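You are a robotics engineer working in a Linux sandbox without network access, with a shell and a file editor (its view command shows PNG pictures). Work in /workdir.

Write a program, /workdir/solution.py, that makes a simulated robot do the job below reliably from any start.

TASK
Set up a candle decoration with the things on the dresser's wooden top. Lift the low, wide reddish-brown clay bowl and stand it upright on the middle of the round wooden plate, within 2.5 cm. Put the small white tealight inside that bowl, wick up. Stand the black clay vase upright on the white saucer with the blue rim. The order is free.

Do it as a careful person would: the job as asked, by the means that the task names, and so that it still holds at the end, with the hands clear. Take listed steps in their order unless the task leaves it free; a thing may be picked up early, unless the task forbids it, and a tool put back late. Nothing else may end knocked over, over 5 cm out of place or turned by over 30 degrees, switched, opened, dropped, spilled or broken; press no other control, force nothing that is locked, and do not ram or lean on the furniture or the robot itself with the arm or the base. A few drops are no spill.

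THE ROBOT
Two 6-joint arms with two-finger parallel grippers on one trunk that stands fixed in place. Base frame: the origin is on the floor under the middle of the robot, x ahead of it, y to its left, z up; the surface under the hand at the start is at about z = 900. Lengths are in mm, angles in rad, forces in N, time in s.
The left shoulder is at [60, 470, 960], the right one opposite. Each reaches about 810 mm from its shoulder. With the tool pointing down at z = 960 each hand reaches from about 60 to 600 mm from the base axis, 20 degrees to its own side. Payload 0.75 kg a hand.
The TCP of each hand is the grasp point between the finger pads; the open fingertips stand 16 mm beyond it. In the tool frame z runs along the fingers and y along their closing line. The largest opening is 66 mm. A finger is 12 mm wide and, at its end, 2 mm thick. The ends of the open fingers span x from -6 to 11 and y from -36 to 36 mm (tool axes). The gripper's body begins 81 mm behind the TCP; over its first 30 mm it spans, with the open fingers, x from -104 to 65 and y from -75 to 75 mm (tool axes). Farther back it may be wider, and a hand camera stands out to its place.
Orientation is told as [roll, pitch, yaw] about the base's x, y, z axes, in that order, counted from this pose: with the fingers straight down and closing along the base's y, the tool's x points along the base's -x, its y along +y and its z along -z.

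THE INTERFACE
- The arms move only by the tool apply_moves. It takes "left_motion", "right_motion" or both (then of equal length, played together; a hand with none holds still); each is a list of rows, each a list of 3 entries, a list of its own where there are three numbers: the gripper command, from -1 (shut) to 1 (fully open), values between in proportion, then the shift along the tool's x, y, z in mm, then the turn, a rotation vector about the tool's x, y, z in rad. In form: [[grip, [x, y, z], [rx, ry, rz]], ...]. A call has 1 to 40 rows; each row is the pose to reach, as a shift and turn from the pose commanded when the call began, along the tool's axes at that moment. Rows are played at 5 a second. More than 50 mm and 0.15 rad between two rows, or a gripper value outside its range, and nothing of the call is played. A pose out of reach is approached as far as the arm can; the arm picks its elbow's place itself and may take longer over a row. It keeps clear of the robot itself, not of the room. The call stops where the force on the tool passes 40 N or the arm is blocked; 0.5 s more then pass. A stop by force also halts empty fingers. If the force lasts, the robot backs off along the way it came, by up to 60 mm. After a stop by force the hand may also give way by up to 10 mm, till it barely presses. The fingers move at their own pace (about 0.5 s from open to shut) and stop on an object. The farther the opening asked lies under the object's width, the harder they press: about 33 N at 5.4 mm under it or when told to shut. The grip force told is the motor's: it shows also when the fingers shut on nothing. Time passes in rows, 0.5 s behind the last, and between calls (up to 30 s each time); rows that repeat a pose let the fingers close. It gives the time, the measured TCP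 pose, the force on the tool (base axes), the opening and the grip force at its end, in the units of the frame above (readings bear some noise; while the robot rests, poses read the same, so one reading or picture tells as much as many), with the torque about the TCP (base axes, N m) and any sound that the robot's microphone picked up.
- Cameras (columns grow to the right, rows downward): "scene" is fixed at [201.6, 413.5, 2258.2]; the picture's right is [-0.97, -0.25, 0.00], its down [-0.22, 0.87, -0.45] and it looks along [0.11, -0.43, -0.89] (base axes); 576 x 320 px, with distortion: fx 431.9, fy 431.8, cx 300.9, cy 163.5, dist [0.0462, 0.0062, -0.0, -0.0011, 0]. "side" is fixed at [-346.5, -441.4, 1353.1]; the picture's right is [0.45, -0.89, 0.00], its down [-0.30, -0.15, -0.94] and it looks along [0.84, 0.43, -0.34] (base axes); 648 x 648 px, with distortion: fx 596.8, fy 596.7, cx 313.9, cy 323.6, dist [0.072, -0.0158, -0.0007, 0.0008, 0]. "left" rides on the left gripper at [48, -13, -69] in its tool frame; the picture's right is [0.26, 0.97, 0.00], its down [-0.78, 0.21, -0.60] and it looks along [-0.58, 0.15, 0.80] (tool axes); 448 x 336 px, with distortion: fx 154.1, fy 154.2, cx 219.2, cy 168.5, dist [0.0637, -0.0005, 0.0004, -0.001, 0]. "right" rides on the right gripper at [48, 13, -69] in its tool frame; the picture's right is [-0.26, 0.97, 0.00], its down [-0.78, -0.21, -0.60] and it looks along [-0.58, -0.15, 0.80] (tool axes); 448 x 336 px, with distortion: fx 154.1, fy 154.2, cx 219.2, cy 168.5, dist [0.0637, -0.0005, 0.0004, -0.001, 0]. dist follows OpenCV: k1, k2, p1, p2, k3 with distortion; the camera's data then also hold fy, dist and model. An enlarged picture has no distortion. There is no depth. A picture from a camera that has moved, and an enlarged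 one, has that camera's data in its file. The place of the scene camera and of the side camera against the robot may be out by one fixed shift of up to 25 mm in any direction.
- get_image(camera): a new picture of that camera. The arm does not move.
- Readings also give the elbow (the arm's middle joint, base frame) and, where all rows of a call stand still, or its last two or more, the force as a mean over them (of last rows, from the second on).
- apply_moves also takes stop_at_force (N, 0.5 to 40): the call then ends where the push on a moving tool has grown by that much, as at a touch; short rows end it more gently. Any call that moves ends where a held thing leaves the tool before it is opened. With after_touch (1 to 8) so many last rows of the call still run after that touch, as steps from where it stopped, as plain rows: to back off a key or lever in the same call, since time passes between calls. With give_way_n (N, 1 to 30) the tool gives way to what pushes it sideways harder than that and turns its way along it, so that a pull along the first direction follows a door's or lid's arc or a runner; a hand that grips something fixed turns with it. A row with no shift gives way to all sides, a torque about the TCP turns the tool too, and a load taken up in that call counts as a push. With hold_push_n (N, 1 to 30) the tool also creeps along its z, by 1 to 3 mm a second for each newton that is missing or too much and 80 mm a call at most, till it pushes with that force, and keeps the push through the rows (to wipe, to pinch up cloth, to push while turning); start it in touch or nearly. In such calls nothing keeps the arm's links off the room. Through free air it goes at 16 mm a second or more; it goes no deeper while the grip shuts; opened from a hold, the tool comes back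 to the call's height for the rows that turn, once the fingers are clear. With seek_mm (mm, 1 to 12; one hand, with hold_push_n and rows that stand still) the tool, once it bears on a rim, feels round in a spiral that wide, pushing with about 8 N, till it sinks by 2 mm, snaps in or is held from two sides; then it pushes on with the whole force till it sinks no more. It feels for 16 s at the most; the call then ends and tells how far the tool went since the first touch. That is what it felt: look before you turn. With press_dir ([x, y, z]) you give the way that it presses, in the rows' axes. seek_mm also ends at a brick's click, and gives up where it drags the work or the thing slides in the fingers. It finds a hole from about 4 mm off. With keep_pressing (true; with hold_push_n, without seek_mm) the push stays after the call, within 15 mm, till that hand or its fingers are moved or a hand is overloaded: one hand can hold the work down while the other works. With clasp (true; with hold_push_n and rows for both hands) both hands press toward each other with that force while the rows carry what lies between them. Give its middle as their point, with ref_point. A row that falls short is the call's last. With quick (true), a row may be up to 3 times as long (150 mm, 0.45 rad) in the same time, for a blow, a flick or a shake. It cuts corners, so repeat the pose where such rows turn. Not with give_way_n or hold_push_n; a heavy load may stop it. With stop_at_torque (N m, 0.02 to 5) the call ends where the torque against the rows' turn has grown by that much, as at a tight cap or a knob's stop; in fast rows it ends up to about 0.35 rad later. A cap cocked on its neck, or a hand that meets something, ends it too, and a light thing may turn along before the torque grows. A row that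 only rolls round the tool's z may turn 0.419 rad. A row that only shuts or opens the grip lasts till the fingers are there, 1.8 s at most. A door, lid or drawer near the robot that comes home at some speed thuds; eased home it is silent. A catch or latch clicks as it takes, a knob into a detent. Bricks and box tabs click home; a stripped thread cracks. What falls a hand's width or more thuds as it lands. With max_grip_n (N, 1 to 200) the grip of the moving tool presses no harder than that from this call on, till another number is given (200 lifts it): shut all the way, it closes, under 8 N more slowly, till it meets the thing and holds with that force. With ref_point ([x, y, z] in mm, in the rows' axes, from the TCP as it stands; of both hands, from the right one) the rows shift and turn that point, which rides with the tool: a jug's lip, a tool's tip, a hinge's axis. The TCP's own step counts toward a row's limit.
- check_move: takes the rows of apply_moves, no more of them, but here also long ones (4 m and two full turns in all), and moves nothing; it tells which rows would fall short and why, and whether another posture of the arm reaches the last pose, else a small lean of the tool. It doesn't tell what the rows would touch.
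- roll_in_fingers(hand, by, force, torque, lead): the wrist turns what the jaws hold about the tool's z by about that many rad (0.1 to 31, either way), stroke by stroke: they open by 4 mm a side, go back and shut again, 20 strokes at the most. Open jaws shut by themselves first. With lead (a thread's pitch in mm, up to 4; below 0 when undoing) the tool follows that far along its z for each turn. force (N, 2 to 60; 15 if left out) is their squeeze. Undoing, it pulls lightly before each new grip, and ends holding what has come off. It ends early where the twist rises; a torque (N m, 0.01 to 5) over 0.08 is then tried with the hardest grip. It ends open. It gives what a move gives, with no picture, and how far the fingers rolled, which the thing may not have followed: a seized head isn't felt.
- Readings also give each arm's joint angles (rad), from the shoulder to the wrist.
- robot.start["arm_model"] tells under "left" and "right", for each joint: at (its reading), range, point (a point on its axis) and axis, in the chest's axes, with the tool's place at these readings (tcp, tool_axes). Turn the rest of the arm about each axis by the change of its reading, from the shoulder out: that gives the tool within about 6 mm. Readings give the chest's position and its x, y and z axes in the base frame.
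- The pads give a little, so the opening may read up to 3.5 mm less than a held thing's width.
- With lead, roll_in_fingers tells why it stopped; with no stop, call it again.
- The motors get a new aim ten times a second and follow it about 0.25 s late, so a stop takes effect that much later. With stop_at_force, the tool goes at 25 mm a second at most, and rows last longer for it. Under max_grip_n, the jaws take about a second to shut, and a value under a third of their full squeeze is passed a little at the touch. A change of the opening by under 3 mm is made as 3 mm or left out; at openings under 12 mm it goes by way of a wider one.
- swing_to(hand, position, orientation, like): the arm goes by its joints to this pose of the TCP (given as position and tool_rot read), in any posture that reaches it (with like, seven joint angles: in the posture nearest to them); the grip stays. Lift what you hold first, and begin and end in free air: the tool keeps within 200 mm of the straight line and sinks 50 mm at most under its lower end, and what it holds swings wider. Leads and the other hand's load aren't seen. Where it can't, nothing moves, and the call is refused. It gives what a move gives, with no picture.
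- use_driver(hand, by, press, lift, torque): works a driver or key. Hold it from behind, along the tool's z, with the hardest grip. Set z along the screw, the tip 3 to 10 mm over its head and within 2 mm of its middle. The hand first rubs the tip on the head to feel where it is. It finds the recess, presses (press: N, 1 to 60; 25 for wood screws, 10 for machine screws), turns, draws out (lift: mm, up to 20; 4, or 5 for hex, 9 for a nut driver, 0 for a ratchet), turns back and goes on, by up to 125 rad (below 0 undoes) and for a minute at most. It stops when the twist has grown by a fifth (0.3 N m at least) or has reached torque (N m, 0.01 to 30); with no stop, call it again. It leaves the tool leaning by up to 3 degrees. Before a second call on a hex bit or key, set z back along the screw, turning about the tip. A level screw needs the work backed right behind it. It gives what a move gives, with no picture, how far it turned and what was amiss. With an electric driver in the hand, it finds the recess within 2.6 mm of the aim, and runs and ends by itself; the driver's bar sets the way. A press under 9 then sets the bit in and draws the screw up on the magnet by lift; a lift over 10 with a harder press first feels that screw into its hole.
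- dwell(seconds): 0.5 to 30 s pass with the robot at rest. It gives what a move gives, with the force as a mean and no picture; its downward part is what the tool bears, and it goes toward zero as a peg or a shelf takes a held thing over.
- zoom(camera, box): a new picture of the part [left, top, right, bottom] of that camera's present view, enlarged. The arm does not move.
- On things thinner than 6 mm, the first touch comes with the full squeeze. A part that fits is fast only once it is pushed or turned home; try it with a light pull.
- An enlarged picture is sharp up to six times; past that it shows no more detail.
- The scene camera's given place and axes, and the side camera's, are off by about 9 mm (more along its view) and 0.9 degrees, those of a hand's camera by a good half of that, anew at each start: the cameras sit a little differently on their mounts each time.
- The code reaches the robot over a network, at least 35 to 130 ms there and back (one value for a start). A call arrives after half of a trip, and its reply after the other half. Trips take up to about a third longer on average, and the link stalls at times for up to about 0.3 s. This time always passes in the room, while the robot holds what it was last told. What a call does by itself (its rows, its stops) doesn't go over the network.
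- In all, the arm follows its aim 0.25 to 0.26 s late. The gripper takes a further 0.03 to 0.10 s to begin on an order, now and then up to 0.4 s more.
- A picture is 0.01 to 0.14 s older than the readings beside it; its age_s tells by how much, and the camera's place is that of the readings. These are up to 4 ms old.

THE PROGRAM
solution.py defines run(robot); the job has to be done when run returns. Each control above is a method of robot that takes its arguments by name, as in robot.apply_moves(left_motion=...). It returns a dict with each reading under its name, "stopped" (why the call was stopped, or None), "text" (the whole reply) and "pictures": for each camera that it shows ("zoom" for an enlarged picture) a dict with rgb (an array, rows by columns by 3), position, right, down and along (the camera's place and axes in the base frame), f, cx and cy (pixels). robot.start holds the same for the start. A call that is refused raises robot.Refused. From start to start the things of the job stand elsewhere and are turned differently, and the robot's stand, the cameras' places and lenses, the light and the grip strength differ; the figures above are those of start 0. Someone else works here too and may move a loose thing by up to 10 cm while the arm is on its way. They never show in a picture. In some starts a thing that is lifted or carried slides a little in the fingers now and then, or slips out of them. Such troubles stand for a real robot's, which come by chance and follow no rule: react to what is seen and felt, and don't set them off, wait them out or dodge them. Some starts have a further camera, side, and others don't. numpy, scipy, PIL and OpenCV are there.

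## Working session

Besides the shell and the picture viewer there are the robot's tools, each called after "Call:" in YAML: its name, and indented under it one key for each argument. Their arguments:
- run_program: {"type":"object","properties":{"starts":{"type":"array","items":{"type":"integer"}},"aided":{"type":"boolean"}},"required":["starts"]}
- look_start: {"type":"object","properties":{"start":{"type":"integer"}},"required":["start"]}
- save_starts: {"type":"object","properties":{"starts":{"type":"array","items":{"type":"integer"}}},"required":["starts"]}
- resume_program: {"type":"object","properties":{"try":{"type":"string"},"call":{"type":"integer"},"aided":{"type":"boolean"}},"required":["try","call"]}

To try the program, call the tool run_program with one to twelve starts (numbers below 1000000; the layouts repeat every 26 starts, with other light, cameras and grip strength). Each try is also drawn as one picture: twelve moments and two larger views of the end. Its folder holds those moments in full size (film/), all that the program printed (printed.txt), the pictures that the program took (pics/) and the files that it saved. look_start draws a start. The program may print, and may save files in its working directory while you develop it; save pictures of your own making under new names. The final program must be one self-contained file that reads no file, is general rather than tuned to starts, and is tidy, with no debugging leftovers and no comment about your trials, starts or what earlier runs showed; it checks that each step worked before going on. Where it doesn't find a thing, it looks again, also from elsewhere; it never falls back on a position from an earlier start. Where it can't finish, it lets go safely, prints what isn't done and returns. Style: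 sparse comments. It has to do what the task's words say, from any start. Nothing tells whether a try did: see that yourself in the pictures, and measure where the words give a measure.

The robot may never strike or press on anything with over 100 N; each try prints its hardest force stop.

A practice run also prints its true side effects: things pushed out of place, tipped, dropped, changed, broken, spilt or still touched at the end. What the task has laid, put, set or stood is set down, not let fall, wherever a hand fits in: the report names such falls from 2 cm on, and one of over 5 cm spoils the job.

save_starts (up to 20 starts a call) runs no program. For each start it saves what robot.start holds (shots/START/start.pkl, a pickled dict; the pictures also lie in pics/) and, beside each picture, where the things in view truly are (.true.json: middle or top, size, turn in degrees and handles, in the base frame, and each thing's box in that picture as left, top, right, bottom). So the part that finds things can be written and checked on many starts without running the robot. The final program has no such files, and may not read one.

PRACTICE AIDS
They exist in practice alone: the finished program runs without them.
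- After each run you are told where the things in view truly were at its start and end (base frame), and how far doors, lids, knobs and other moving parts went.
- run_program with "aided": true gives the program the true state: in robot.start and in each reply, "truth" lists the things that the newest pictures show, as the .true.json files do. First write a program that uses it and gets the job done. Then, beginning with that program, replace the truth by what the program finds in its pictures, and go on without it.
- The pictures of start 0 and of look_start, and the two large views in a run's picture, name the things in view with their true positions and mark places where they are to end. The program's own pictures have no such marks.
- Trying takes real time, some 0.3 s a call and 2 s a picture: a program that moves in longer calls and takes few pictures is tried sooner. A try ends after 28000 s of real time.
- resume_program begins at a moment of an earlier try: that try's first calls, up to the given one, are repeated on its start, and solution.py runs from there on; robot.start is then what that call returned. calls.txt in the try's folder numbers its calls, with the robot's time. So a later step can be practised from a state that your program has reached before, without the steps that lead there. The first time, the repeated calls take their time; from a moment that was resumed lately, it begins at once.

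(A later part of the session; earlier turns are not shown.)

Call:
run_program:
  starts: [109,110,111,112,113,114,115,116,117,118]

```text
start 109: the program ran to its end; ended at 282 s after 155 calls; force stops 0; side effects: none; picture: runs/023_start109/film.png
truly, at the start (base frame, mm): clay bowl middle [468.0, 111.0, 934.0], turned -164.0 degrees; wooden plate middle [582.0, -150.0, 908.0], turned -99.0 degrees; tealight middle [378.0, -140.0, 908.0], turned -25.0 degrees; clay bowl top [468.0, 111.0, 905.0], turned -164.0 degrees; black clay vase middle [482.0, -511.0, 993.0], turned -17.0 degrees; saucer middle [347.0, -280.0, 908.0], turned -49.0 degrees; radio tuning knob middle [497.0, 439.0, 956.0], turned to 0.0 degrees (shut 0.0, open 270.0); radio volume knob middle [504.0, 485.0, 956.0], turned to 0.0 degrees (shut 0.0, open 270.0); radio middle [562.0, 529.0, 996.0], turned -98.0 degrees; felt polishing block middle [450.0, 301.0, 917.0], turned -90.0 degrees; coin middle [370.0, -419.0, 901.0], turned -90.0 degrees; open tin of wax middle [610.0, 301.0, 911.0], turned -90.0 degrees; coin middle [390.0, -454.0, 901.0], turned -90.0 degrees; spare mate gourd middle [548.0, -118.0, 1363.0], turned -90.0 degrees; coin middle [370.0, -489.0, 901.0], turned -90.0 degrees; coin middle [390.0, -524.0, 901.0], turned -90.0 degrees
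truly, at the end (base frame, mm): clay bowl middle [596.0, -143.0, 950.0], turned -177.0 degrees; wooden plate middle [582.0, -150.0, 908.0], turned -99.0 degrees; tealight middle [603.0, -135.0, 929.0], turned -18.0 degrees; clay bowl top [596.0, -143.0, 921.0], turned -177.0 degrees; black clay vase middle [344.0, -278.0, 997.0], turned 25.0 degrees; saucer middle [347.0, -280.0, 908.0], turned -48.0 degrees; coin middle [370.0, -489.0, 901.0], turned -90.0 degrees; coin middle [370.0, -419.0, 901.0], turned -90.0 degrees; coin middle [390.0, -454.0, 901.0], turned -90.0 degrees; coin middle [390.0, -524.0, 901.0], turned -90.0 degrees; radio tuning knob middle [497.0, 439.0, 956.0], turned to 0.0 degrees (shut 0.0, open 270.0); radio volume knob middle [504.0, 485.0, 956.0], turned to 0.0 degrees (shut 0.0, open 270.0); felt polishing block middle [450.0, 301.0, 917.0], turned -90.0 degrees; radio middle [562.0, 529.0, 996.0], turned -98.0 degrees; coffee cup middle [553.0, -506.0, 1345.0], turned -91.0 degrees; button tin lid middle [608.0, -500.0, 1024.0], turned to -0.0 degrees (shut 0.0, open 100.0)
truly, parts that move: radio tuning knob turns from 0 (shut) to 270 (open) degrees: 0 at the start, 0 to 0 on the way, 0 at the end; radio volume knob turns from 0 (shut) to 270 (open) degrees: 0 at the start, 0 to 0 on the way, 0 at the end; button tin lid turns from 0 (shut) to 100 (open) degrees: -0 at the start, -0 to -0 on the way, -0 at the end; dresser top drawer slides from 0 (shut) to 310 (open) mm: 0 at the start, 0 to 0 on the way, 0 at the end; dresser third drawer slides from 0 (shut) to 310 (open) mm: 0 at the start, 0 to 0 on the way, 0 at the end; coin tin lid turns from 0 (shut) to 100 (open) degrees: -0 at the start, -0 to -0 on the way, -0 at the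 end; sweet tin lid turns from 0 (shut) to 100 (open) degrees: -0 at the start, -0 to -0 on the way, -0 at the end
the right arm was held up: stopped in row 3 (right hand): the held thing left the tool; the commanded pose is now the measured one

start 110: the program ran to its end; ended at 191 s after 100 calls; force stops 0; side effects: none; picture: runs/023_start110/film.png
truly, at the start (base frame, mm): clay bowl middle [444.0, 78.0, 934.0], turned 156.0 degrees; wooden plate middle [510.0, -157.0, 908.0], turned -90.0 degrees; tealight middle [308.0, 54.0, 908.0], turned -43.0 degrees; clay bowl top [444.0, 78.0, 905.0], turned 156.0 degrees; black clay vase middle [463.0, -444.0, 993.0], turned -18.0 degrees; saucer middle [370.0, -307.0, 908.0], turned -90.0 degrees; felt polishing block middle [450.0, 263.0, 917.0], turned -90.0 degrees; coin middle [370.0, -457.0, 901.0], turned -90.0 degrees; spare mate gourd middle [548.0, -168.0, 1363.0], turned -90.0 degrees; spare mate gourd middle [545.0, -67.0, 1363.0], turned -89.0 degrees; coin middle [390.0, -492.0, 901.0], turned -90.0 degrees; clay jug middle [564.0, 55.0, 1394.0], turned -90.0 degrees; coin middle [370.0, -527.0, 901.0], turned -90.0 degrees; coffee cup middle [552.0, -440.0, 1345.0], turned -90.0 degrees; radio tuning knob middle [497.0, 401.0, 956.0], turned to 0.0 degrees (shut 0.0, open 270.0); dresser top drawer middle [447.0, -110.0, 747.0], slid to 0.0 (shut 0.0, open 310.0)
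truly, at the end (base frame, mm): clay bowl middle [512.0, -157.0, 950.0], turned 122.0 degrees; wooden plate middle [510.0, -157.0, 908.0], turned -90.0 degrees; tealight middle [510.0, -158.0, 929.0], turned -57.0 degrees; clay bowl top [512.0, -157.0, 921.0], turned 122.0 degrees; black clay vase middle [367.0, -309.0, 997.0], turned 15.0 degrees; saucer middle [370.0, -307.0, 908.0], turned -90.0 degrees; coin middle [370.0, -457.0, 901.0], turned -90.0 degrees; coin middle [370.0, -527.0, 901.0], turned -90.0 degrees; coin middle [390.0, -492.0, 901.0], turned -90.0 degrees; coin middle [390.0, -562.0, 901.0], turned -90.0 degrees; radio volume knob middle [504.0, 447.0, 956.0], turned to 0.0 degrees (shut 0.0, open 270.0); radio tuning knob middle [497.0, 401.0, 956.0], turned to 0.0 degrees (shut 0.0, open 270.0); felt polishing block middle [450.0, 263.0, 917.0], turned -90.0 degrees; radio middle [562.0, 491.0, 996.0], turned -98.0 degrees; coffee cup middle [552.0, -440.0, 1345.0], turned -90.0 degrees; coffee cup middle [553.0, -556.0, 1345.0], turned -91.0 degrees
truly, parts that move: radio tuning knob turns from 0 (shut) to 270 (open) degrees: 0 at the start, 0 to 0 on the way, 0 at the end; dresser top drawer slides from 0 (shut) to 310 (open) mm: 0 at the start, 0 to 0 on the way, 0 at the end; radio volume knob turns from 0 (shut) to 270 (open) degrees: 0 at the start, 0 to 0 on the way, 0 at the end; button tin lid turns from 0 (shut) to 100 (open) degrees: -0 at the start, -0 to -0 on the way, -0 at the end; dresser third drawer slides from 0 (shut) to 310 (open) mm: 0 at the start, 0 to 0 on the way, 0 at the end; coin tin lid turns from 0 (shut) to 100 (open) degrees: -0 at the start, -0 to -0 on the way, -0 at the end

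start 111: the program ran to its end; ended at 204 s after 111 calls; force stops 0; side effects: none; picture: runs/023_start111/film.png
truly, at the start (base frame, mm): clay bowl middle [463.0, 164.0, 934.0], turned 72.0 degrees; wooden plate middle [572.0, -50.0, 908.0], turned -90.0 degrees; tealight middle [356.0, 128.0, 908.0], turned 160.0 degrees; clay bowl top [463.0, 164.0, 905.0], turned 72.0 degrees; black clay vase middle [562.0, -310.0, 993.0], turned -90.0 degrees; saucer middle [365.0, -83.0, 908.0], turned 17.0 degrees; spare mate gourd middle [548.0, -118.0, 1363.0], turned -90.0 degrees; spare mate gourd middle [545.0, -17.0, 1363.0], turned -89.0 degrees; coin middle [432.0, -350.0, 901.0], turned -90.0 degrees; clay jug middle [564.0, 105.0, 1394.0], turned -90.0 degrees; felt polishing block middle [512.0, 370.0, 917.0], turned -90.0 degrees; coin middle [452.0, -385.0, 901.0], turned -90.0 degrees; dresser top drawer middle [447.0, -60.0, 747.0], slid to 0.0 (shut 0.0, open 310.0); coin middle [432.0, -420.0, 901.0], turned -90.0 degrees
truly, at the end (base frame, mm): clay bowl middle [571.0, -36.0, 950.0], turned 57.0 degrees; wooden plate middle [572.0, -50.0, 908.0], turned -90.0 degrees; tealight middle [562.0, -32.0, 929.0], turned -154.0 degrees; clay bowl top [571.0, -36.0, 921.0], turned 57.0 degrees; black clay vase middle [362.0, -88.0, 997.0], turned -71.0 degrees; saucer middle [365.0, -83.0, 908.0], turned 17.0 degrees; coin middle [432.0, -420.0, 901.0], turned -90.0 degrees; coin middle [452.0, -455.0, 901.0], turned -90.0 degrees; coin middle [432.0, -350.0, 901.0], turned -90.0 degrees; coin middle [452.0, -385.0, 901.0], turned -90.0 degrees; felt polishing block middle [512.0, 370.0, 917.0], turned -90.0 degrees; radio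 tuning knob middle [559.0, 508.0, 956.0], turned to 0.0 degrees (shut 0.0, open 270.0); radio volume knob middle [566.0, 554.0, 956.0], turned to 0.0 degrees (shut 0.0, open 270.0); button tin lid middle [608.0, -500.0, 1024.0], turned to -0.0 degrees (shut 0.0, open 100.0); coffee cup middle [552.0, -620.0, 1345.0], turned -90.0 degrees
truly, parts that move: dresser top drawer slides from 0 (shut) to 310 (open) mm: 0 at the start, 0 to 0 on the way, 0 at the end; radio tuning knob turns from 0 (shut) to 270 (open) degrees: 0 at the start, 0 to 0 on the way, 0 at the end; radio volume knob turns from 0 (shut) to 270 (open) degrees: 0 at the start, 0 to 0 on the way, 0 at the end; button tin lid turns from 0 (shut) to 100 (open) degrees: -0 at the start, -0 to -0 on the way, -0 at the end; dresser third drawer slides from 0 (shut) to 310 (open) mm: 0 at the start, 0 to 0 on the way, 0 at the end; coin tin lid turns from 0 (shut) to 100 (open) degrees: -0 at the start, -0 to -0 on the way, -0 at the end
the tealight is not where it was

start 112: the program ran to its end; ended at 183 s after 103 calls; force stops 0; side effects: none; picture: runs/023_start112/film.png
truly, at the start (base frame, mm): clay bowl middle [495.0, 65.0, 934.0], turned -162.0 degrees; wooden plate middle [598.0, -157.0, 908.0], turned 88.0 degrees; tealight middle [313.0, 1.0, 908.0], turned -13.0 degrees; clay bowl top [495.0, 65.0, 905.0], turned -162.0 degrees; black clay vase middle [456.0, -425.0, 993.0], turned 165.0 degrees; saucer middle [370.0, -293.0, 908.0], turned -90.0 degrees; radio volume knob middle [504.0, 461.0, 956.0], turned to 0.0 degrees (shut 0.0, open 270.0); radio tuning knob middle [497.0, 415.0, 956.0], turned to 0.0 degrees (shut 0.0, open 270.0); radio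 middle [562.0, 505.0, 996.0], turned -98.0 degrees; felt polishing block middle [450.0, 277.0, 917.0], turned -90.0 degrees; wine tumbler middle [556.0, 474.0, 1359.0], turned -72.0 degrees; wine tumbler middle [558.0, 567.0, 1359.0], turned -110.0 degrees; coin middle [370.0, -443.0, 901.0], turned -90.0 degrees; open tin of wax middle [610.0, 277.0, 911.0], turned -90.0 degrees; spare mate gourd middle [548.0, -118.0, 1363.0], turned -90.0 degrees; coin middle [390.0, -478.0, 901.0], turned -90.0 degrees
truly, at the end (base frame, mm): clay bowl middle [601.0, -159.0, 950.0], turned -176.0 degrees; wooden plate middle [598.0, -157.0, 908.0], turned 88.0 degrees; tealight middle [605.0, -161.0, 929.0], turned 3.0 degrees; clay bowl top [601.0, -159.0, 921.0], turned -176.0 degrees; black clay vase middle [365.0, -292.0, 997.0], turned -172.0 degrees; saucer middle [370.0, -293.0, 908.0], turned -90.0 degrees; coin middle [370.0, -443.0, 901.0], turned -90.0 degrees; coin middle [370.0, -513.0, 901.0], turned -90.0 degrees; coin middle [390.0, -478.0, 901.0], turned -90.0 degrees; coin middle [390.0, -548.0, 901.0], turned -90.0 degrees; radio tuning knob middle [497.0, 415.0, 956.0], turned to 0.0 degrees (shut 0.0, open 270.0); radio volume knob middle [504.0, 461.0, 956.0], turned to 0.0 degrees (shut 0.0, open 270.0); felt polishing block middle [450.0, 277.0, 917.0], turned -90.0 degrees; radio middle [562.0, 505.0, 996.0], turned -98.0 degrees; coffee cup middle [553.0, -506.0, 1345.0], turned -91.0 degrees; wine tumbler middle [556.0, 474.0, 1359.0], turned -72.0 degrees
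truly, parts that move: radio volume knob turns from 0 (shut) to 270 (open) degrees: 0 at the start, 0 to 0 on the way, 0 at the end; radio tuning knob turns from 0 (shut) to 270 (open) degrees: 0 at the start, 0 to 0 on the way, 0 at the end; button tin lid turns from 0 (shut) to 100 (open) degrees: -0 at the start, -0 to -0 on the way, -0 at the end; dresser top drawer slides from 0 (shut) to 310 (open) mm: 0 at the start, 0 to 0 on the way, 0 at the end; coin tin lid turns from 0 (shut) to 100 (open) degrees: -0 at the start, -0 to -0 on the way, -0 at the end

start 113: the program ran to its end; ended at 223 s after 126 calls; force stops 0; side effects: none; picture: runs/023_start113/film.png
truly, at the start (base frame, mm): clay bowl middle [325.0, 73.0, 934.0], turned -134.0 degrees; wooden plate middle [553.0, -187.0, 908.0], turned 89.0 degrees; tealight middle [382.0, -241.0, 908.0], turned 108.0 degrees; clay bowl top [325.0, 73.0, 905.0], turned -134.0 degrees; black clay vase middle [475.0, -392.0, 993.0], turned -96.0 degrees; saucer middle [333.0, -398.0, 908.0], turned -93.0 degrees; radio volume knob middle [504.0, 399.0, 956.0], turned to 0.0 degrees (shut 0.0, open 270.0); radio middle [562.0, 443.0, 996.0], turned -98.0 degrees; radio tuning knob middle [497.0, 353.0, 956.0], turned to 0.0 degrees (shut 0.0, open 270.0); coin middle [370.0, -505.0, 901.0], turned -90.0 degrees; coffee cup middle [552.0, -390.0, 1345.0], turned -90.0 degrees; button tin lid middle [608.0, -500.0, 1024.0], turned to -0.0 degrees (shut 0.0, open 100.0); coin middle [390.0, -540.0, 901.0], turned -90.0 degrees; wine tumbler middle [556.0, 474.0, 1359.0], turned -72.0 degrees; coin middle [370.0, -575.0, 901.0], turned -90.0 degrees; coffee cup middle [553.0, -506.0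, 1345.0], turned -91.0 degrees
truly, at the end (base frame, mm): clay bowl middle [559.0, -191.0, 950.0], turned -177.0 degrees; wooden plate middle [553.0, -187.0, 908.0], turned 89.0 degrees; tealight middle [563.0, -193.0, 929.0], turned 42.0 degrees; clay bowl top [559.0, -191.0, 921.0], turned -177.0 degrees; black clay vase middle [326.0, -391.0, 997.0], turned -92.0 degrees; saucer middle [333.0, -398.0, 908.0], turned -93.0 degrees; coin middle [370.0, -505.0, 901.0], turned -90.0 degrees; coin middle [370.0, -575.0, 901.0], turned -90.0 degrees; coin middle [390.0, -540.0, 901.0], turned -90.0 degrees; coin middle [390.0, -610.0, 901.0], turned -90.0 degrees; radio volume knob middle [504.0, 399.0, 956.0], turned to 0.0 degrees (shut 0.0, open 270.0); radio tuning knob middle [497.0, 353.0, 956.0], turned to 0.0 degrees (shut 0.0, open 270.0); radio middle [562.0, 443.0, 996.0], turned -98.0 degrees; coffee cup middle [553.0, -506.0, 1345.0], turned -91.0 degrees; wine tumbler middle [556.0, 474.0, 1359.0], turned -72.0 degrees; coffee cup middle [552.0, -390.0, 1345.0], turned -90.0 degrees
truly, parts that move: radio volume knob turns from 0 (shut) to 270 (open) degrees: 0 at the start, 0 to 0 on the way, 0 at the end; radio tuning knob turns from 0 (shut) to 270 (open) degrees: 0 at the start, 0 to 0 on the way, 0 at the end; button tin lid turns from 0 (shut) to 100 (open) degrees: -0 at the start, -0 to -0 on the way, -0 at the end; coin tin lid turns from 0 (shut) to 100 (open) degrees: -0 at the start, -0 to -0 on the way, -0 at the end; dresser top drawer slides from 0 (shut) to 310 (open) mm: 0 at the start, 0 to 0 on the way, 0 at the end; dresser third drawer slides from 0 (shut) to 310 (open) mm: 0 at the start, 0 to 0 on the way, 0 at the end

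start 114: the program ran to its end; ended at 225 s after 125 calls; force stops 0; side effects: none; picture: runs/023_start114/film.png
truly, at the start (base frame, mm): clay bowl middle [504.0, 82.0, 934.0], turned -119.0 degrees; wooden plate middle [560.0, -156.0, 908.0], turned -90.0 degrees; tealight middle [394.0, -182.0, 908.0], turned 25.0 degrees; clay bowl top [504.0, 82.0, 905.0], turned -119.0 degrees; black clay vase middle [516.0, -486.0, 993.0], turned 103.0 degrees; saucer middle [420.0, -306.0, 908.0], turned -90.0 degrees; radio volume knob middle [554.0, 448.0, 956.0], turned to 0.0 degrees (shut 0.0, open 270.0); radio tuning knob middle [547.0, 402.0, 956.0], turned to 0.0 degrees (shut 0.0, open 270.0); coin middle [420.0, -456.0, 901.0], turned -90.0 degrees; radio middle [612.0, 492.0, 996.0], turned -98.0 degrees; coin middle [440.0, -491.0, 901.0], turned -90.0 degrees; coin middle [420.0, -526.0, 901.0], turned -90.0 degrees; coin middle [440.0, -561.0, 901.0], turned -90.0 degrees; felt polishing block middle [500.0, 264.0, 917.0], turned -90.0 degrees; coffee cup middle [602.0, -390.0, 1345.0], turned -90.0 degrees; wine tumbler middle [606.0, 474.0, 1359.0], turned -72.0 degrees
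truly, at the end (base frame, mm): clay bowl middle [563.0, -160.0, 950.0], turned -126.0 degrees; wooden plate middle [560.0, -156.0, 908.0], turned -90.0 degrees; tealight middle [557.0, -151.0, 929.0], turned 74.0 degrees; clay bowl top [563.0, -160.0, 921.0], turned -126.0 degrees; black clay vase middle [416.0, -302.0, 997.0], turned 133.0 degrees; saucer middle [420.0, -306.0, 908.0], turned -90.0 degrees; coin middle [420.0, -456.0, 901.0], turned -90.0 degrees; coin middle [420.0, -526.0, 901.0], turned -90.0 degrees; coin middle [440.0, -491.0, 901.0], turned -90.0 degrees; coin middle [440.0, -561.0, 901.0], turned -90.0 degrees; radio tuning knob middle [547.0, 402.0, 956.0], turned to 0.0 degrees (shut 0.0, open 270.0); radio volume knob middle [554.0, 448.0, 956.0], turned to 0.0 degrees (shut 0.0, open 270.0); felt polishing block middle [500.0, 264.0, 917.0], turned -90.0 degrees; radio middle [612.0, 492.0, 996.0], turned -98.0 degrees
truly, parts that move: radio volume knob turns from 0 (shut) to 270 (open) degrees: 0 at the start, 0 to 0 on the way, 0 at the end; radio tuning knob turns from 0 (shut) to 270 (open) degrees: 0 at the start, 0 to 0 on the way, 0 at the end; button tin lid turns from 0 (shut) to 100 (open) degrees: -0 at the start, -0 to -0 on the way, -0 at the end; dresser top drawer slides from 0 (shut) to 310 (open) mm: 0 at the start, 0 to 0 on the way, 0 at the end; dresser third drawer slides from 0 (shut) to 310 (open) mm: 0 at the start, 0 to 0 on the way, 0 at the end; coin tin lid turns from 0 (shut) to 100 (open) degrees: -0 at the start, -0 to -0 on the way, -0 at the end

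start 115: the program ran to its end; ended at 179 s after 97 calls; force stops 0; side effects: none; picture: runs/023_start115/film.png
truly, at the start (base frame, mm): clay bowl middle [325.0, 108.0, 934.0], turned -153.0 degrees; wooden plate middle [579.0, -92.0, 908.0], turned -112.0 degrees; tealight middle [317.0, -136.0, 908.0], turned -31.0 degrees; clay bowl top [325.0, 108.0, 905.0], turned -153.0 degrees; black clay vase middle [493.0, -479.0, 993.0], turned 87.0 degrees; saucer middle [366.0, -390.0, 908.0], turned 2.0 degrees; radio volume knob middle [504.0, 418.0, 956.0], turned to 0.0 degrees (shut 0.0, open 270.0); radio middle [562.0, 462.0, 996.0], turned -98.0 degrees; radio tuning knob middle [497.0, 372.0, 956.0], turned to 0.0 degrees (shut 0.0, open 270.0); coin middle [370.0, -486.0, 901.0], turned -90.0 degrees; wine tumbler middle [556.0, 524.0, 1359.0], turned -72.0 degrees; coin middle [390.0, -521.0, 901.0], turned -90.0 degrees; felt polishing block middle [450.0, 234.0, 917.0], turned -90.0 degrees; wine tumbler middle [558.0, 617.0, 1359.0], turned -110.0 degrees; coin middle [370.0, -556.0, 901.0], turned -90.0 degrees; coffee cup middle [552.0, -340.0, 1345.0], turned -90.0 degrees
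truly, at the end (base frame, mm): clay bowl middle [579.0, -90.0, 950.0], turned -175.0 degrees; wooden plate middle [579.0, -92.0, 908.0], turned -112.0 degrees; tealight middle [579.0, -89.0, 929.0], turned -32.0 degrees; clay bowl top [579.0, -90.0, 921.0], turned -175.0 degrees; black clay vase middle [361.0, -393.0, 997.0], turned 100.0 degrees; saucer middle [366.0, -390.0, 908.0], turned 2.0 degrees; coin middle [370.0, -486.0, 901.0], turned -90.0 degrees; coin middle [370.0, -556.0, 901.0], turned -90.0 degrees; coin middle [390.0, -521.0, 901.0], turned -90.0 degrees; coin middle [390.0, -591.0, 901.0], turned -90.0 degrees; radio volume knob middle [504.0, 418.0, 956.0], turned to 0.0 degrees (shut 0.0, open 270.0); radio tuning knob middle [497.0, 372.0, 956.0], turned to 0.0 degrees (shut 0.0, open 270.0); radio middle [562.0, 462.0, 996.0], turned -98.0 degrees; coffee cup middle [553.0, -456.0, 1345.0], turned -91.0 degrees; felt polishing block middle [450.0, 234.0, 917.0], turned -90.0 degrees; wine tumbler middle [556.0, 524.0, 1359.0], turned -72.0 degrees
truly, parts that move: radio volume knob turns from 0 (shut) to 270 (open) degrees: 0 at the start, 0 to 0 on the way, 0 at the end; radio tuning knob turns from 0 (shut) to 270 (open) degrees: 0 at the start, 0 to 0 on the way, 0 at the end; button tin lid turns from 0 (shut) to 100 (open) degrees: -0 at the start, -0 to -0 on the way, -0 at the end; dresser top drawer slides from 0 (shut) to 310 (open) mm: 0 at the start, 0 to 0 on the way, 0 at the end; coin tin lid turns from 0 (shut) to 100 (open) degrees: -0 at the start, -0 to -0 on the way, -0 at the end; sweet tin lid turns from 0 (shut) to 100 (open) degrees: -0 at the start, -0 to -0 on the way, -0 at the end

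start 116: the program ran to its end; ended at 172 s after 103 calls; force stops 0; side effects: none; picture: runs/023_start116/film.png
truly, at the start (base frame, mm): clay bowl middle [470.0, 198.0, 934.0], turned 41.0 degrees; wooden plate middle [596.0, -27.0, 908.0], turned 13.0 degrees; tealight middle [325.0, 117.0, 908.0], turned -124.0 degrees; clay bowl top [470.0, 198.0, 905.0], turned 41.0 degrees; black clay vase middle [493.0, -267.0, 993.0], turned 113.0 degrees; saucer middle [351.0, -250.0, 908.0], turned -179.0 degrees; radio volume knob middle [504.0, 548.0, 956.0], turned to 0.0 degrees (shut 0.0, open 270.0); radio middle [562.0, 592.0, 996.0], turned -98.0 degrees; radio tuning knob middle [497.0, 502.0, 956.0], turned to 0.0 degrees (shut 0.0, open 270.0); wine tumbler middle [558.0, 711.0, 1359.0], turned -89.0 degrees; coin middle [370.0, -356.0, 901.0], turned -90.0 degrees; wine tumbler middle [556.0, 810.0, 1359.0], turned -70.0 degrees; wine tumbler middle [558.0, 617.0, 1359.0], turned -110.0 degrees; spare mate gourd middle [548.0, -68.0, 1363.0], turned -90.0 degrees; coin middle [390.0, -391.0, 901.0], turned -90.0 degrees; spare mate gourd middle [545.0, 33.0, 1363.0], turned -89.0 degrees
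truly, at the end (base frame, mm): clay bowl middle [585.0, -32.0, 950.0], turned 38.0 degrees; wooden plate middle [596.0, -27.0, 908.0], turned 13.0 degrees; tealight middle [579.0, -24.0, 929.0], turned -83.0 degrees; clay bowl top [585.0, -32.0, 921.0], turned 38.0 degrees; black clay vase middle [346.0, -243.0, 997.0], turned 127.0 degrees; saucer middle [351.0, -250.0, 908.0], turned -179.0 degrees; coin middle [370.0, -426.0, 901.0], turned -90.0 degrees; coin middle [390.0, -461.0, 901.0], turned -90.0 degrees; coin middle [370.0, -356.0, 901.0], turned -90.0 degrees; coin middle [390.0, -391.0, 901.0], turned -90.0 degrees; radio tuning knob middle [497.0, 502.0, 956.0], turned to 0.0 degrees (shut 0.0, open 270.0); felt polishing block middle [450.0, 364.0, 917.0], turned -90.0 degrees; radio volume knob middle [504.0, 548.0, 956.0], turned to 0.0 degrees (shut 0.0, open 270.0); radio middle [562.0, 592.0, 996.0], turned -98.0 degrees; wine tumbler middle [556.0, 524.0, 1359.0], turned -72.0 degrees; button tin lid middle [608.0, -450.0, 1024.0], turned to -0.0 degrees (shut 0.0, open 100.0)
truly, parts that move: radio volume knob turns from 0 (shut) to 270 (open) degrees: 0 at the start, 0 to 0 on the way, 0 at the end; radio tuning knob turns from 0 (shut) to 270 (open) degrees: 0 at the start, 0 to 0 on the way, 0 at the end; button tin lid turns from 0 (shut) to 100 (open) degrees: -0 at the start, -0 to -0 on the way, -0 at the end; coin tin lid turns from 0 (shut) to 100 (open) degrees: -0 at the start, -0 to -0 on the way, -0 at the end; dresser top drawer slides from 0 (shut) to 310 (open) mm: 0 at the start, 0 to 0 on the way, 0 at the end; dresser third drawer slides from 0 (shut) to 310 (open) mm: 0 at the start, 0 to 0 on the way, 0 at the end

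start 117: the program ran to its end; ended at 198 s after 112 calls; force stops 0; side effects: none; picture: runs/023_start117/film.png
truly, at the start (base frame, mm): clay bowl middle [461.0, 102.0, 934.0], turned -1.0 degrees; wooden plate middle [510.0, -93.0, 908.0], turned -90.0 degrees; tealight middle [297.0, 109.0, 908.0], turned -64.0 degrees; clay bowl top [461.0, 102.0, 905.0], turned -1.0 degrees; black clay vase middle [495.0, -340.0, 993.0], turned -86.0 degrees; saucer middle [367.0, -293.0, 908.0], turned 9.0 degrees; coin middle [370.0, -393.0, 901.0], turned -90.0 degrees; coin middle [390.0, -428.0, 901.0], turned -90.0 degrees; coin middle [370.0, -463.0, 901.0], turned -90.0 degrees; felt polishing block middle [450.0, 327.0, 917.0], turned -90.0 degrees; spare mate gourd middle [548.0, -118.0, 1363.0], turned -90.0 degrees; spare mate gourd middle [545.0, -17.0, 1363.0], turned -89.0 degrees; coin middle [390.0, -498.0, 901.0], turned -90.0 degrees; coffee cup middle [552.0, -390.0, 1345.0], turned -90.0 degrees; clay jug middle [564.0, 105.0, 1394.0], turned -90.0 degrees; dresser top drawer middle [447.0, -60.0, 747.0], slid to 0.0 (shut 0.0, open 310.0)
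truly, at the end (base frame, mm): clay bowl middle [512.0, -97.0, 950.0], turned 4.0 degrees; wooden plate middle [510.0, -93.0, 908.0], turned -90.0 degrees; tealight middle [516.0, -97.0, 929.0], turned -108.0 degrees; clay bowl top [512.0, -97.0, 921.0], turned 4.0 degrees; black clay vase middle [361.0, -288.0, 997.0], turned -79.0 degrees; saucer middle [367.0, -293.0, 908.0], turned 9.0 degrees; coin middle [370.0, -463.0, 901.0], turned -90.0 degrees; coin middle [370.0, -393.0, 901.0], turned -90.0 degrees; coin middle [390.0, -498.0, 901.0], turned -90.0 degrees; coin middle [390.0, -428.0, 901.0], turned -90.0 degrees; radio tuning knob middle [497.0, 465.0, 956.0], turned to 0.0 degrees (shut 0.0, open 270.0); radio volume knob middle [504.0, 511.0, 956.0], turned to 0.0 degrees (shut 0.0, open 270.0); felt polishing block middle [450.0, 327.0, 917.0], turned -90.0 degrees; radio middle [562.0, 555.0, 996.0], turned -98.0 degrees; coffee cup middle [553.0, -506.0, 1345.0], turned -91.0 degrees; coffee cup middle [552.0, -390.0, 1345.0], turned -90.0 degrees
truly, parts that move: dresser top drawer slides from 0 (shut) to 310 (open) mm: 0 at the start, 0 to 0 on the way, 0 at the end; radio tuning knob turns from 0 (shut) to 270 (open) degrees: 0 at the start, 0 to 0 on the way, 0 at the end; radio volume knob turns from 0 (shut) to 270 (open) degrees: 0 at the start, 0 to 0 on the way, 0 at the end; button tin lid turns from 0 (shut) to 100 (open) degrees: -0 at the start, -0 to -0 on the way, -0 at the end; dresser third drawer slides from 0 (shut) to 310 (open) mm: 0 at the start, 0 to 0 on the way, 0 at the end; coin tin lid turns from 0 (shut) to 100 (open) degrees: -0 at the start, -0 to -0 on the way, -0 at the end

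start 118: the program ran to its end; ended at 186 s after 97 calls; force stops 0; side effects: none; picture: runs/023_start118/film.png
truly, at the start (base frame, mm): clay bowl middle [466.0, 148.0, 934.0], turned -162.0 degrees; wooden plate middle [510.0, -84.0, 908.0], turned -90.0 degrees; tealight middle [291.0, -72.0, 908.0], turned -145.0 degrees; clay bowl top [466.0, 148.0, 905.0], turned -162.0 degrees; black clay vase middle [477.0, -385.0, 993.0], turned 47.0 degrees; saucer middle [370.0, -234.0, 908.0], turned -90.0 degrees; coin middle [370.0, -384.0, 901.0], turned -90.0 degrees; coin middle [390.0, -419.0, 901.0], turned -90.0 degrees; coin middle [370.0, -454.0, 901.0], turned -90.0 degrees; coin middle [390.0, -489.0, 901.0], turned -90.0 degrees; button tin lid middle [608.0, -450.0, 1024.0], turned to -0.0 degrees (shut 0.0, open 100.0); spare mate gourd middle [545.0, 33.0, 1363.0], turned -89.0 degrees; felt polishing block middle [450.0, 336.0, 917.0], turned -90.0 degrees; spare mate gourd middle [548.0, -68.0, 1363.0], turned -90.0 degrees; button tin middle [610.0, -450.0, 960.0], turned -90.0 degrees; clay jug middle [564.0, 155.0, 1394.0], turned -90.0 degrees
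truly, at the end (base frame, mm): clay bowl middle [509.0, -75.0, 950.0], turned 163.0 degrees; wooden plate middle [510.0, -84.0, 908.0], turned -90.0 degrees; tealight middle [508.0, -84.0, 929.0], turned -144.0 degrees; clay bowl top [509.0, -75.0, 921.0], turned 163.0 degrees; black clay vase middle [369.0, -228.0, 997.0], turned 70.0 degrees; saucer middle [370.0, -234.0, 908.0], turned -90.0 degrees; coin middle [370.0, -454.0, 901.0], turned -90.0 degrees; coin middle [390.0, -489.0, 901.0], turned -90.0 degrees; coin middle [370.0, -384.0, 901.0], turned -90.0 degrees; coin middle [390.0, -419.0, 901.0], turned -90.0 degrees; radio tuning knob middle [497.0, 474.0, 956.0], turned to 0.0 degrees (shut 0.0, open 270.0); radio volume knob middle [504.0, 520.0, 956.0], turned to 0.0 degrees (shut 0.0, open 270.0); felt polishing block middle [450.0, 336.0, 917.0], turned -90.0 degrees; radio middle [562.0, 564.0, 996.0], turned -98.0 degrees; button tin lid middle [608.0, -450.0, 1024.0], turned to -0.0 degrees (shut 0.0, open 100.0); coin tin lid middle [608.0, -590.0, 1024.0], turned to -0.0 degrees (shut 0.0, open 100.0)
truly, parts that move: button tin lid turns from 0 (shut) to 100 (open) degrees: -0 at the start, -0 to -0 on the way, -0 at the end; radio tuning knob turns from 0 (shut) to 270 (open) degrees: 0 at the start, 0 to 0 on the way, 0 at the end; radio volume knob turns from 0 (shut) to 270 (open) degrees: 0 at the start, 0 to 0 on the way, 0 at the end; coin tin lid turns from 0 (shut) to 100 (open) degrees: -0 at the start, -0 to -0 on the way, -0 at the end; dresser top drawer slides from 0 (shut) to 310 (open) mm: 0 at the start, 0 to 0 on the way, 0 at the end; dresser third drawer slides from 0 (shut) to 310 (open) mm: 0 at the start, 0 to 0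 on the way, 0 at the end
```

```bash
cd /workdir; ls runs/023_start109/pics | tail -8; python - <<'E'
import glob,cv2,numpy as np,json
tiles=[]
for d in sorted(glob.glob('runs/02[23]_start1??')):
    ps=sorted(glob.glob(d+'/pics/*.png'))
    if not ps: continue
    im=cv2.imread(ps[-1]); im=cv2.resize(im,(512,284),interpolation=cv2.INTER_AREA)
    cv2.putText(im,d[-3:],(6,22),0,0.7,(0,255,255),2); tiles.append(im)
while len(tiles)%3: tiles.append(0*tiles[0])
cv2.imwrite('view/a.png',np.vstack([np.hstack(tiles[i:i+3]) for i in range(0,len(tiles),3)]))
E
```

```text
169_zoom.json
169_zoom.png
171_zoom.json
171_zoom.png
181_zoom.json
181_zoom.png
187_zoom.json
187_zoom.png
```

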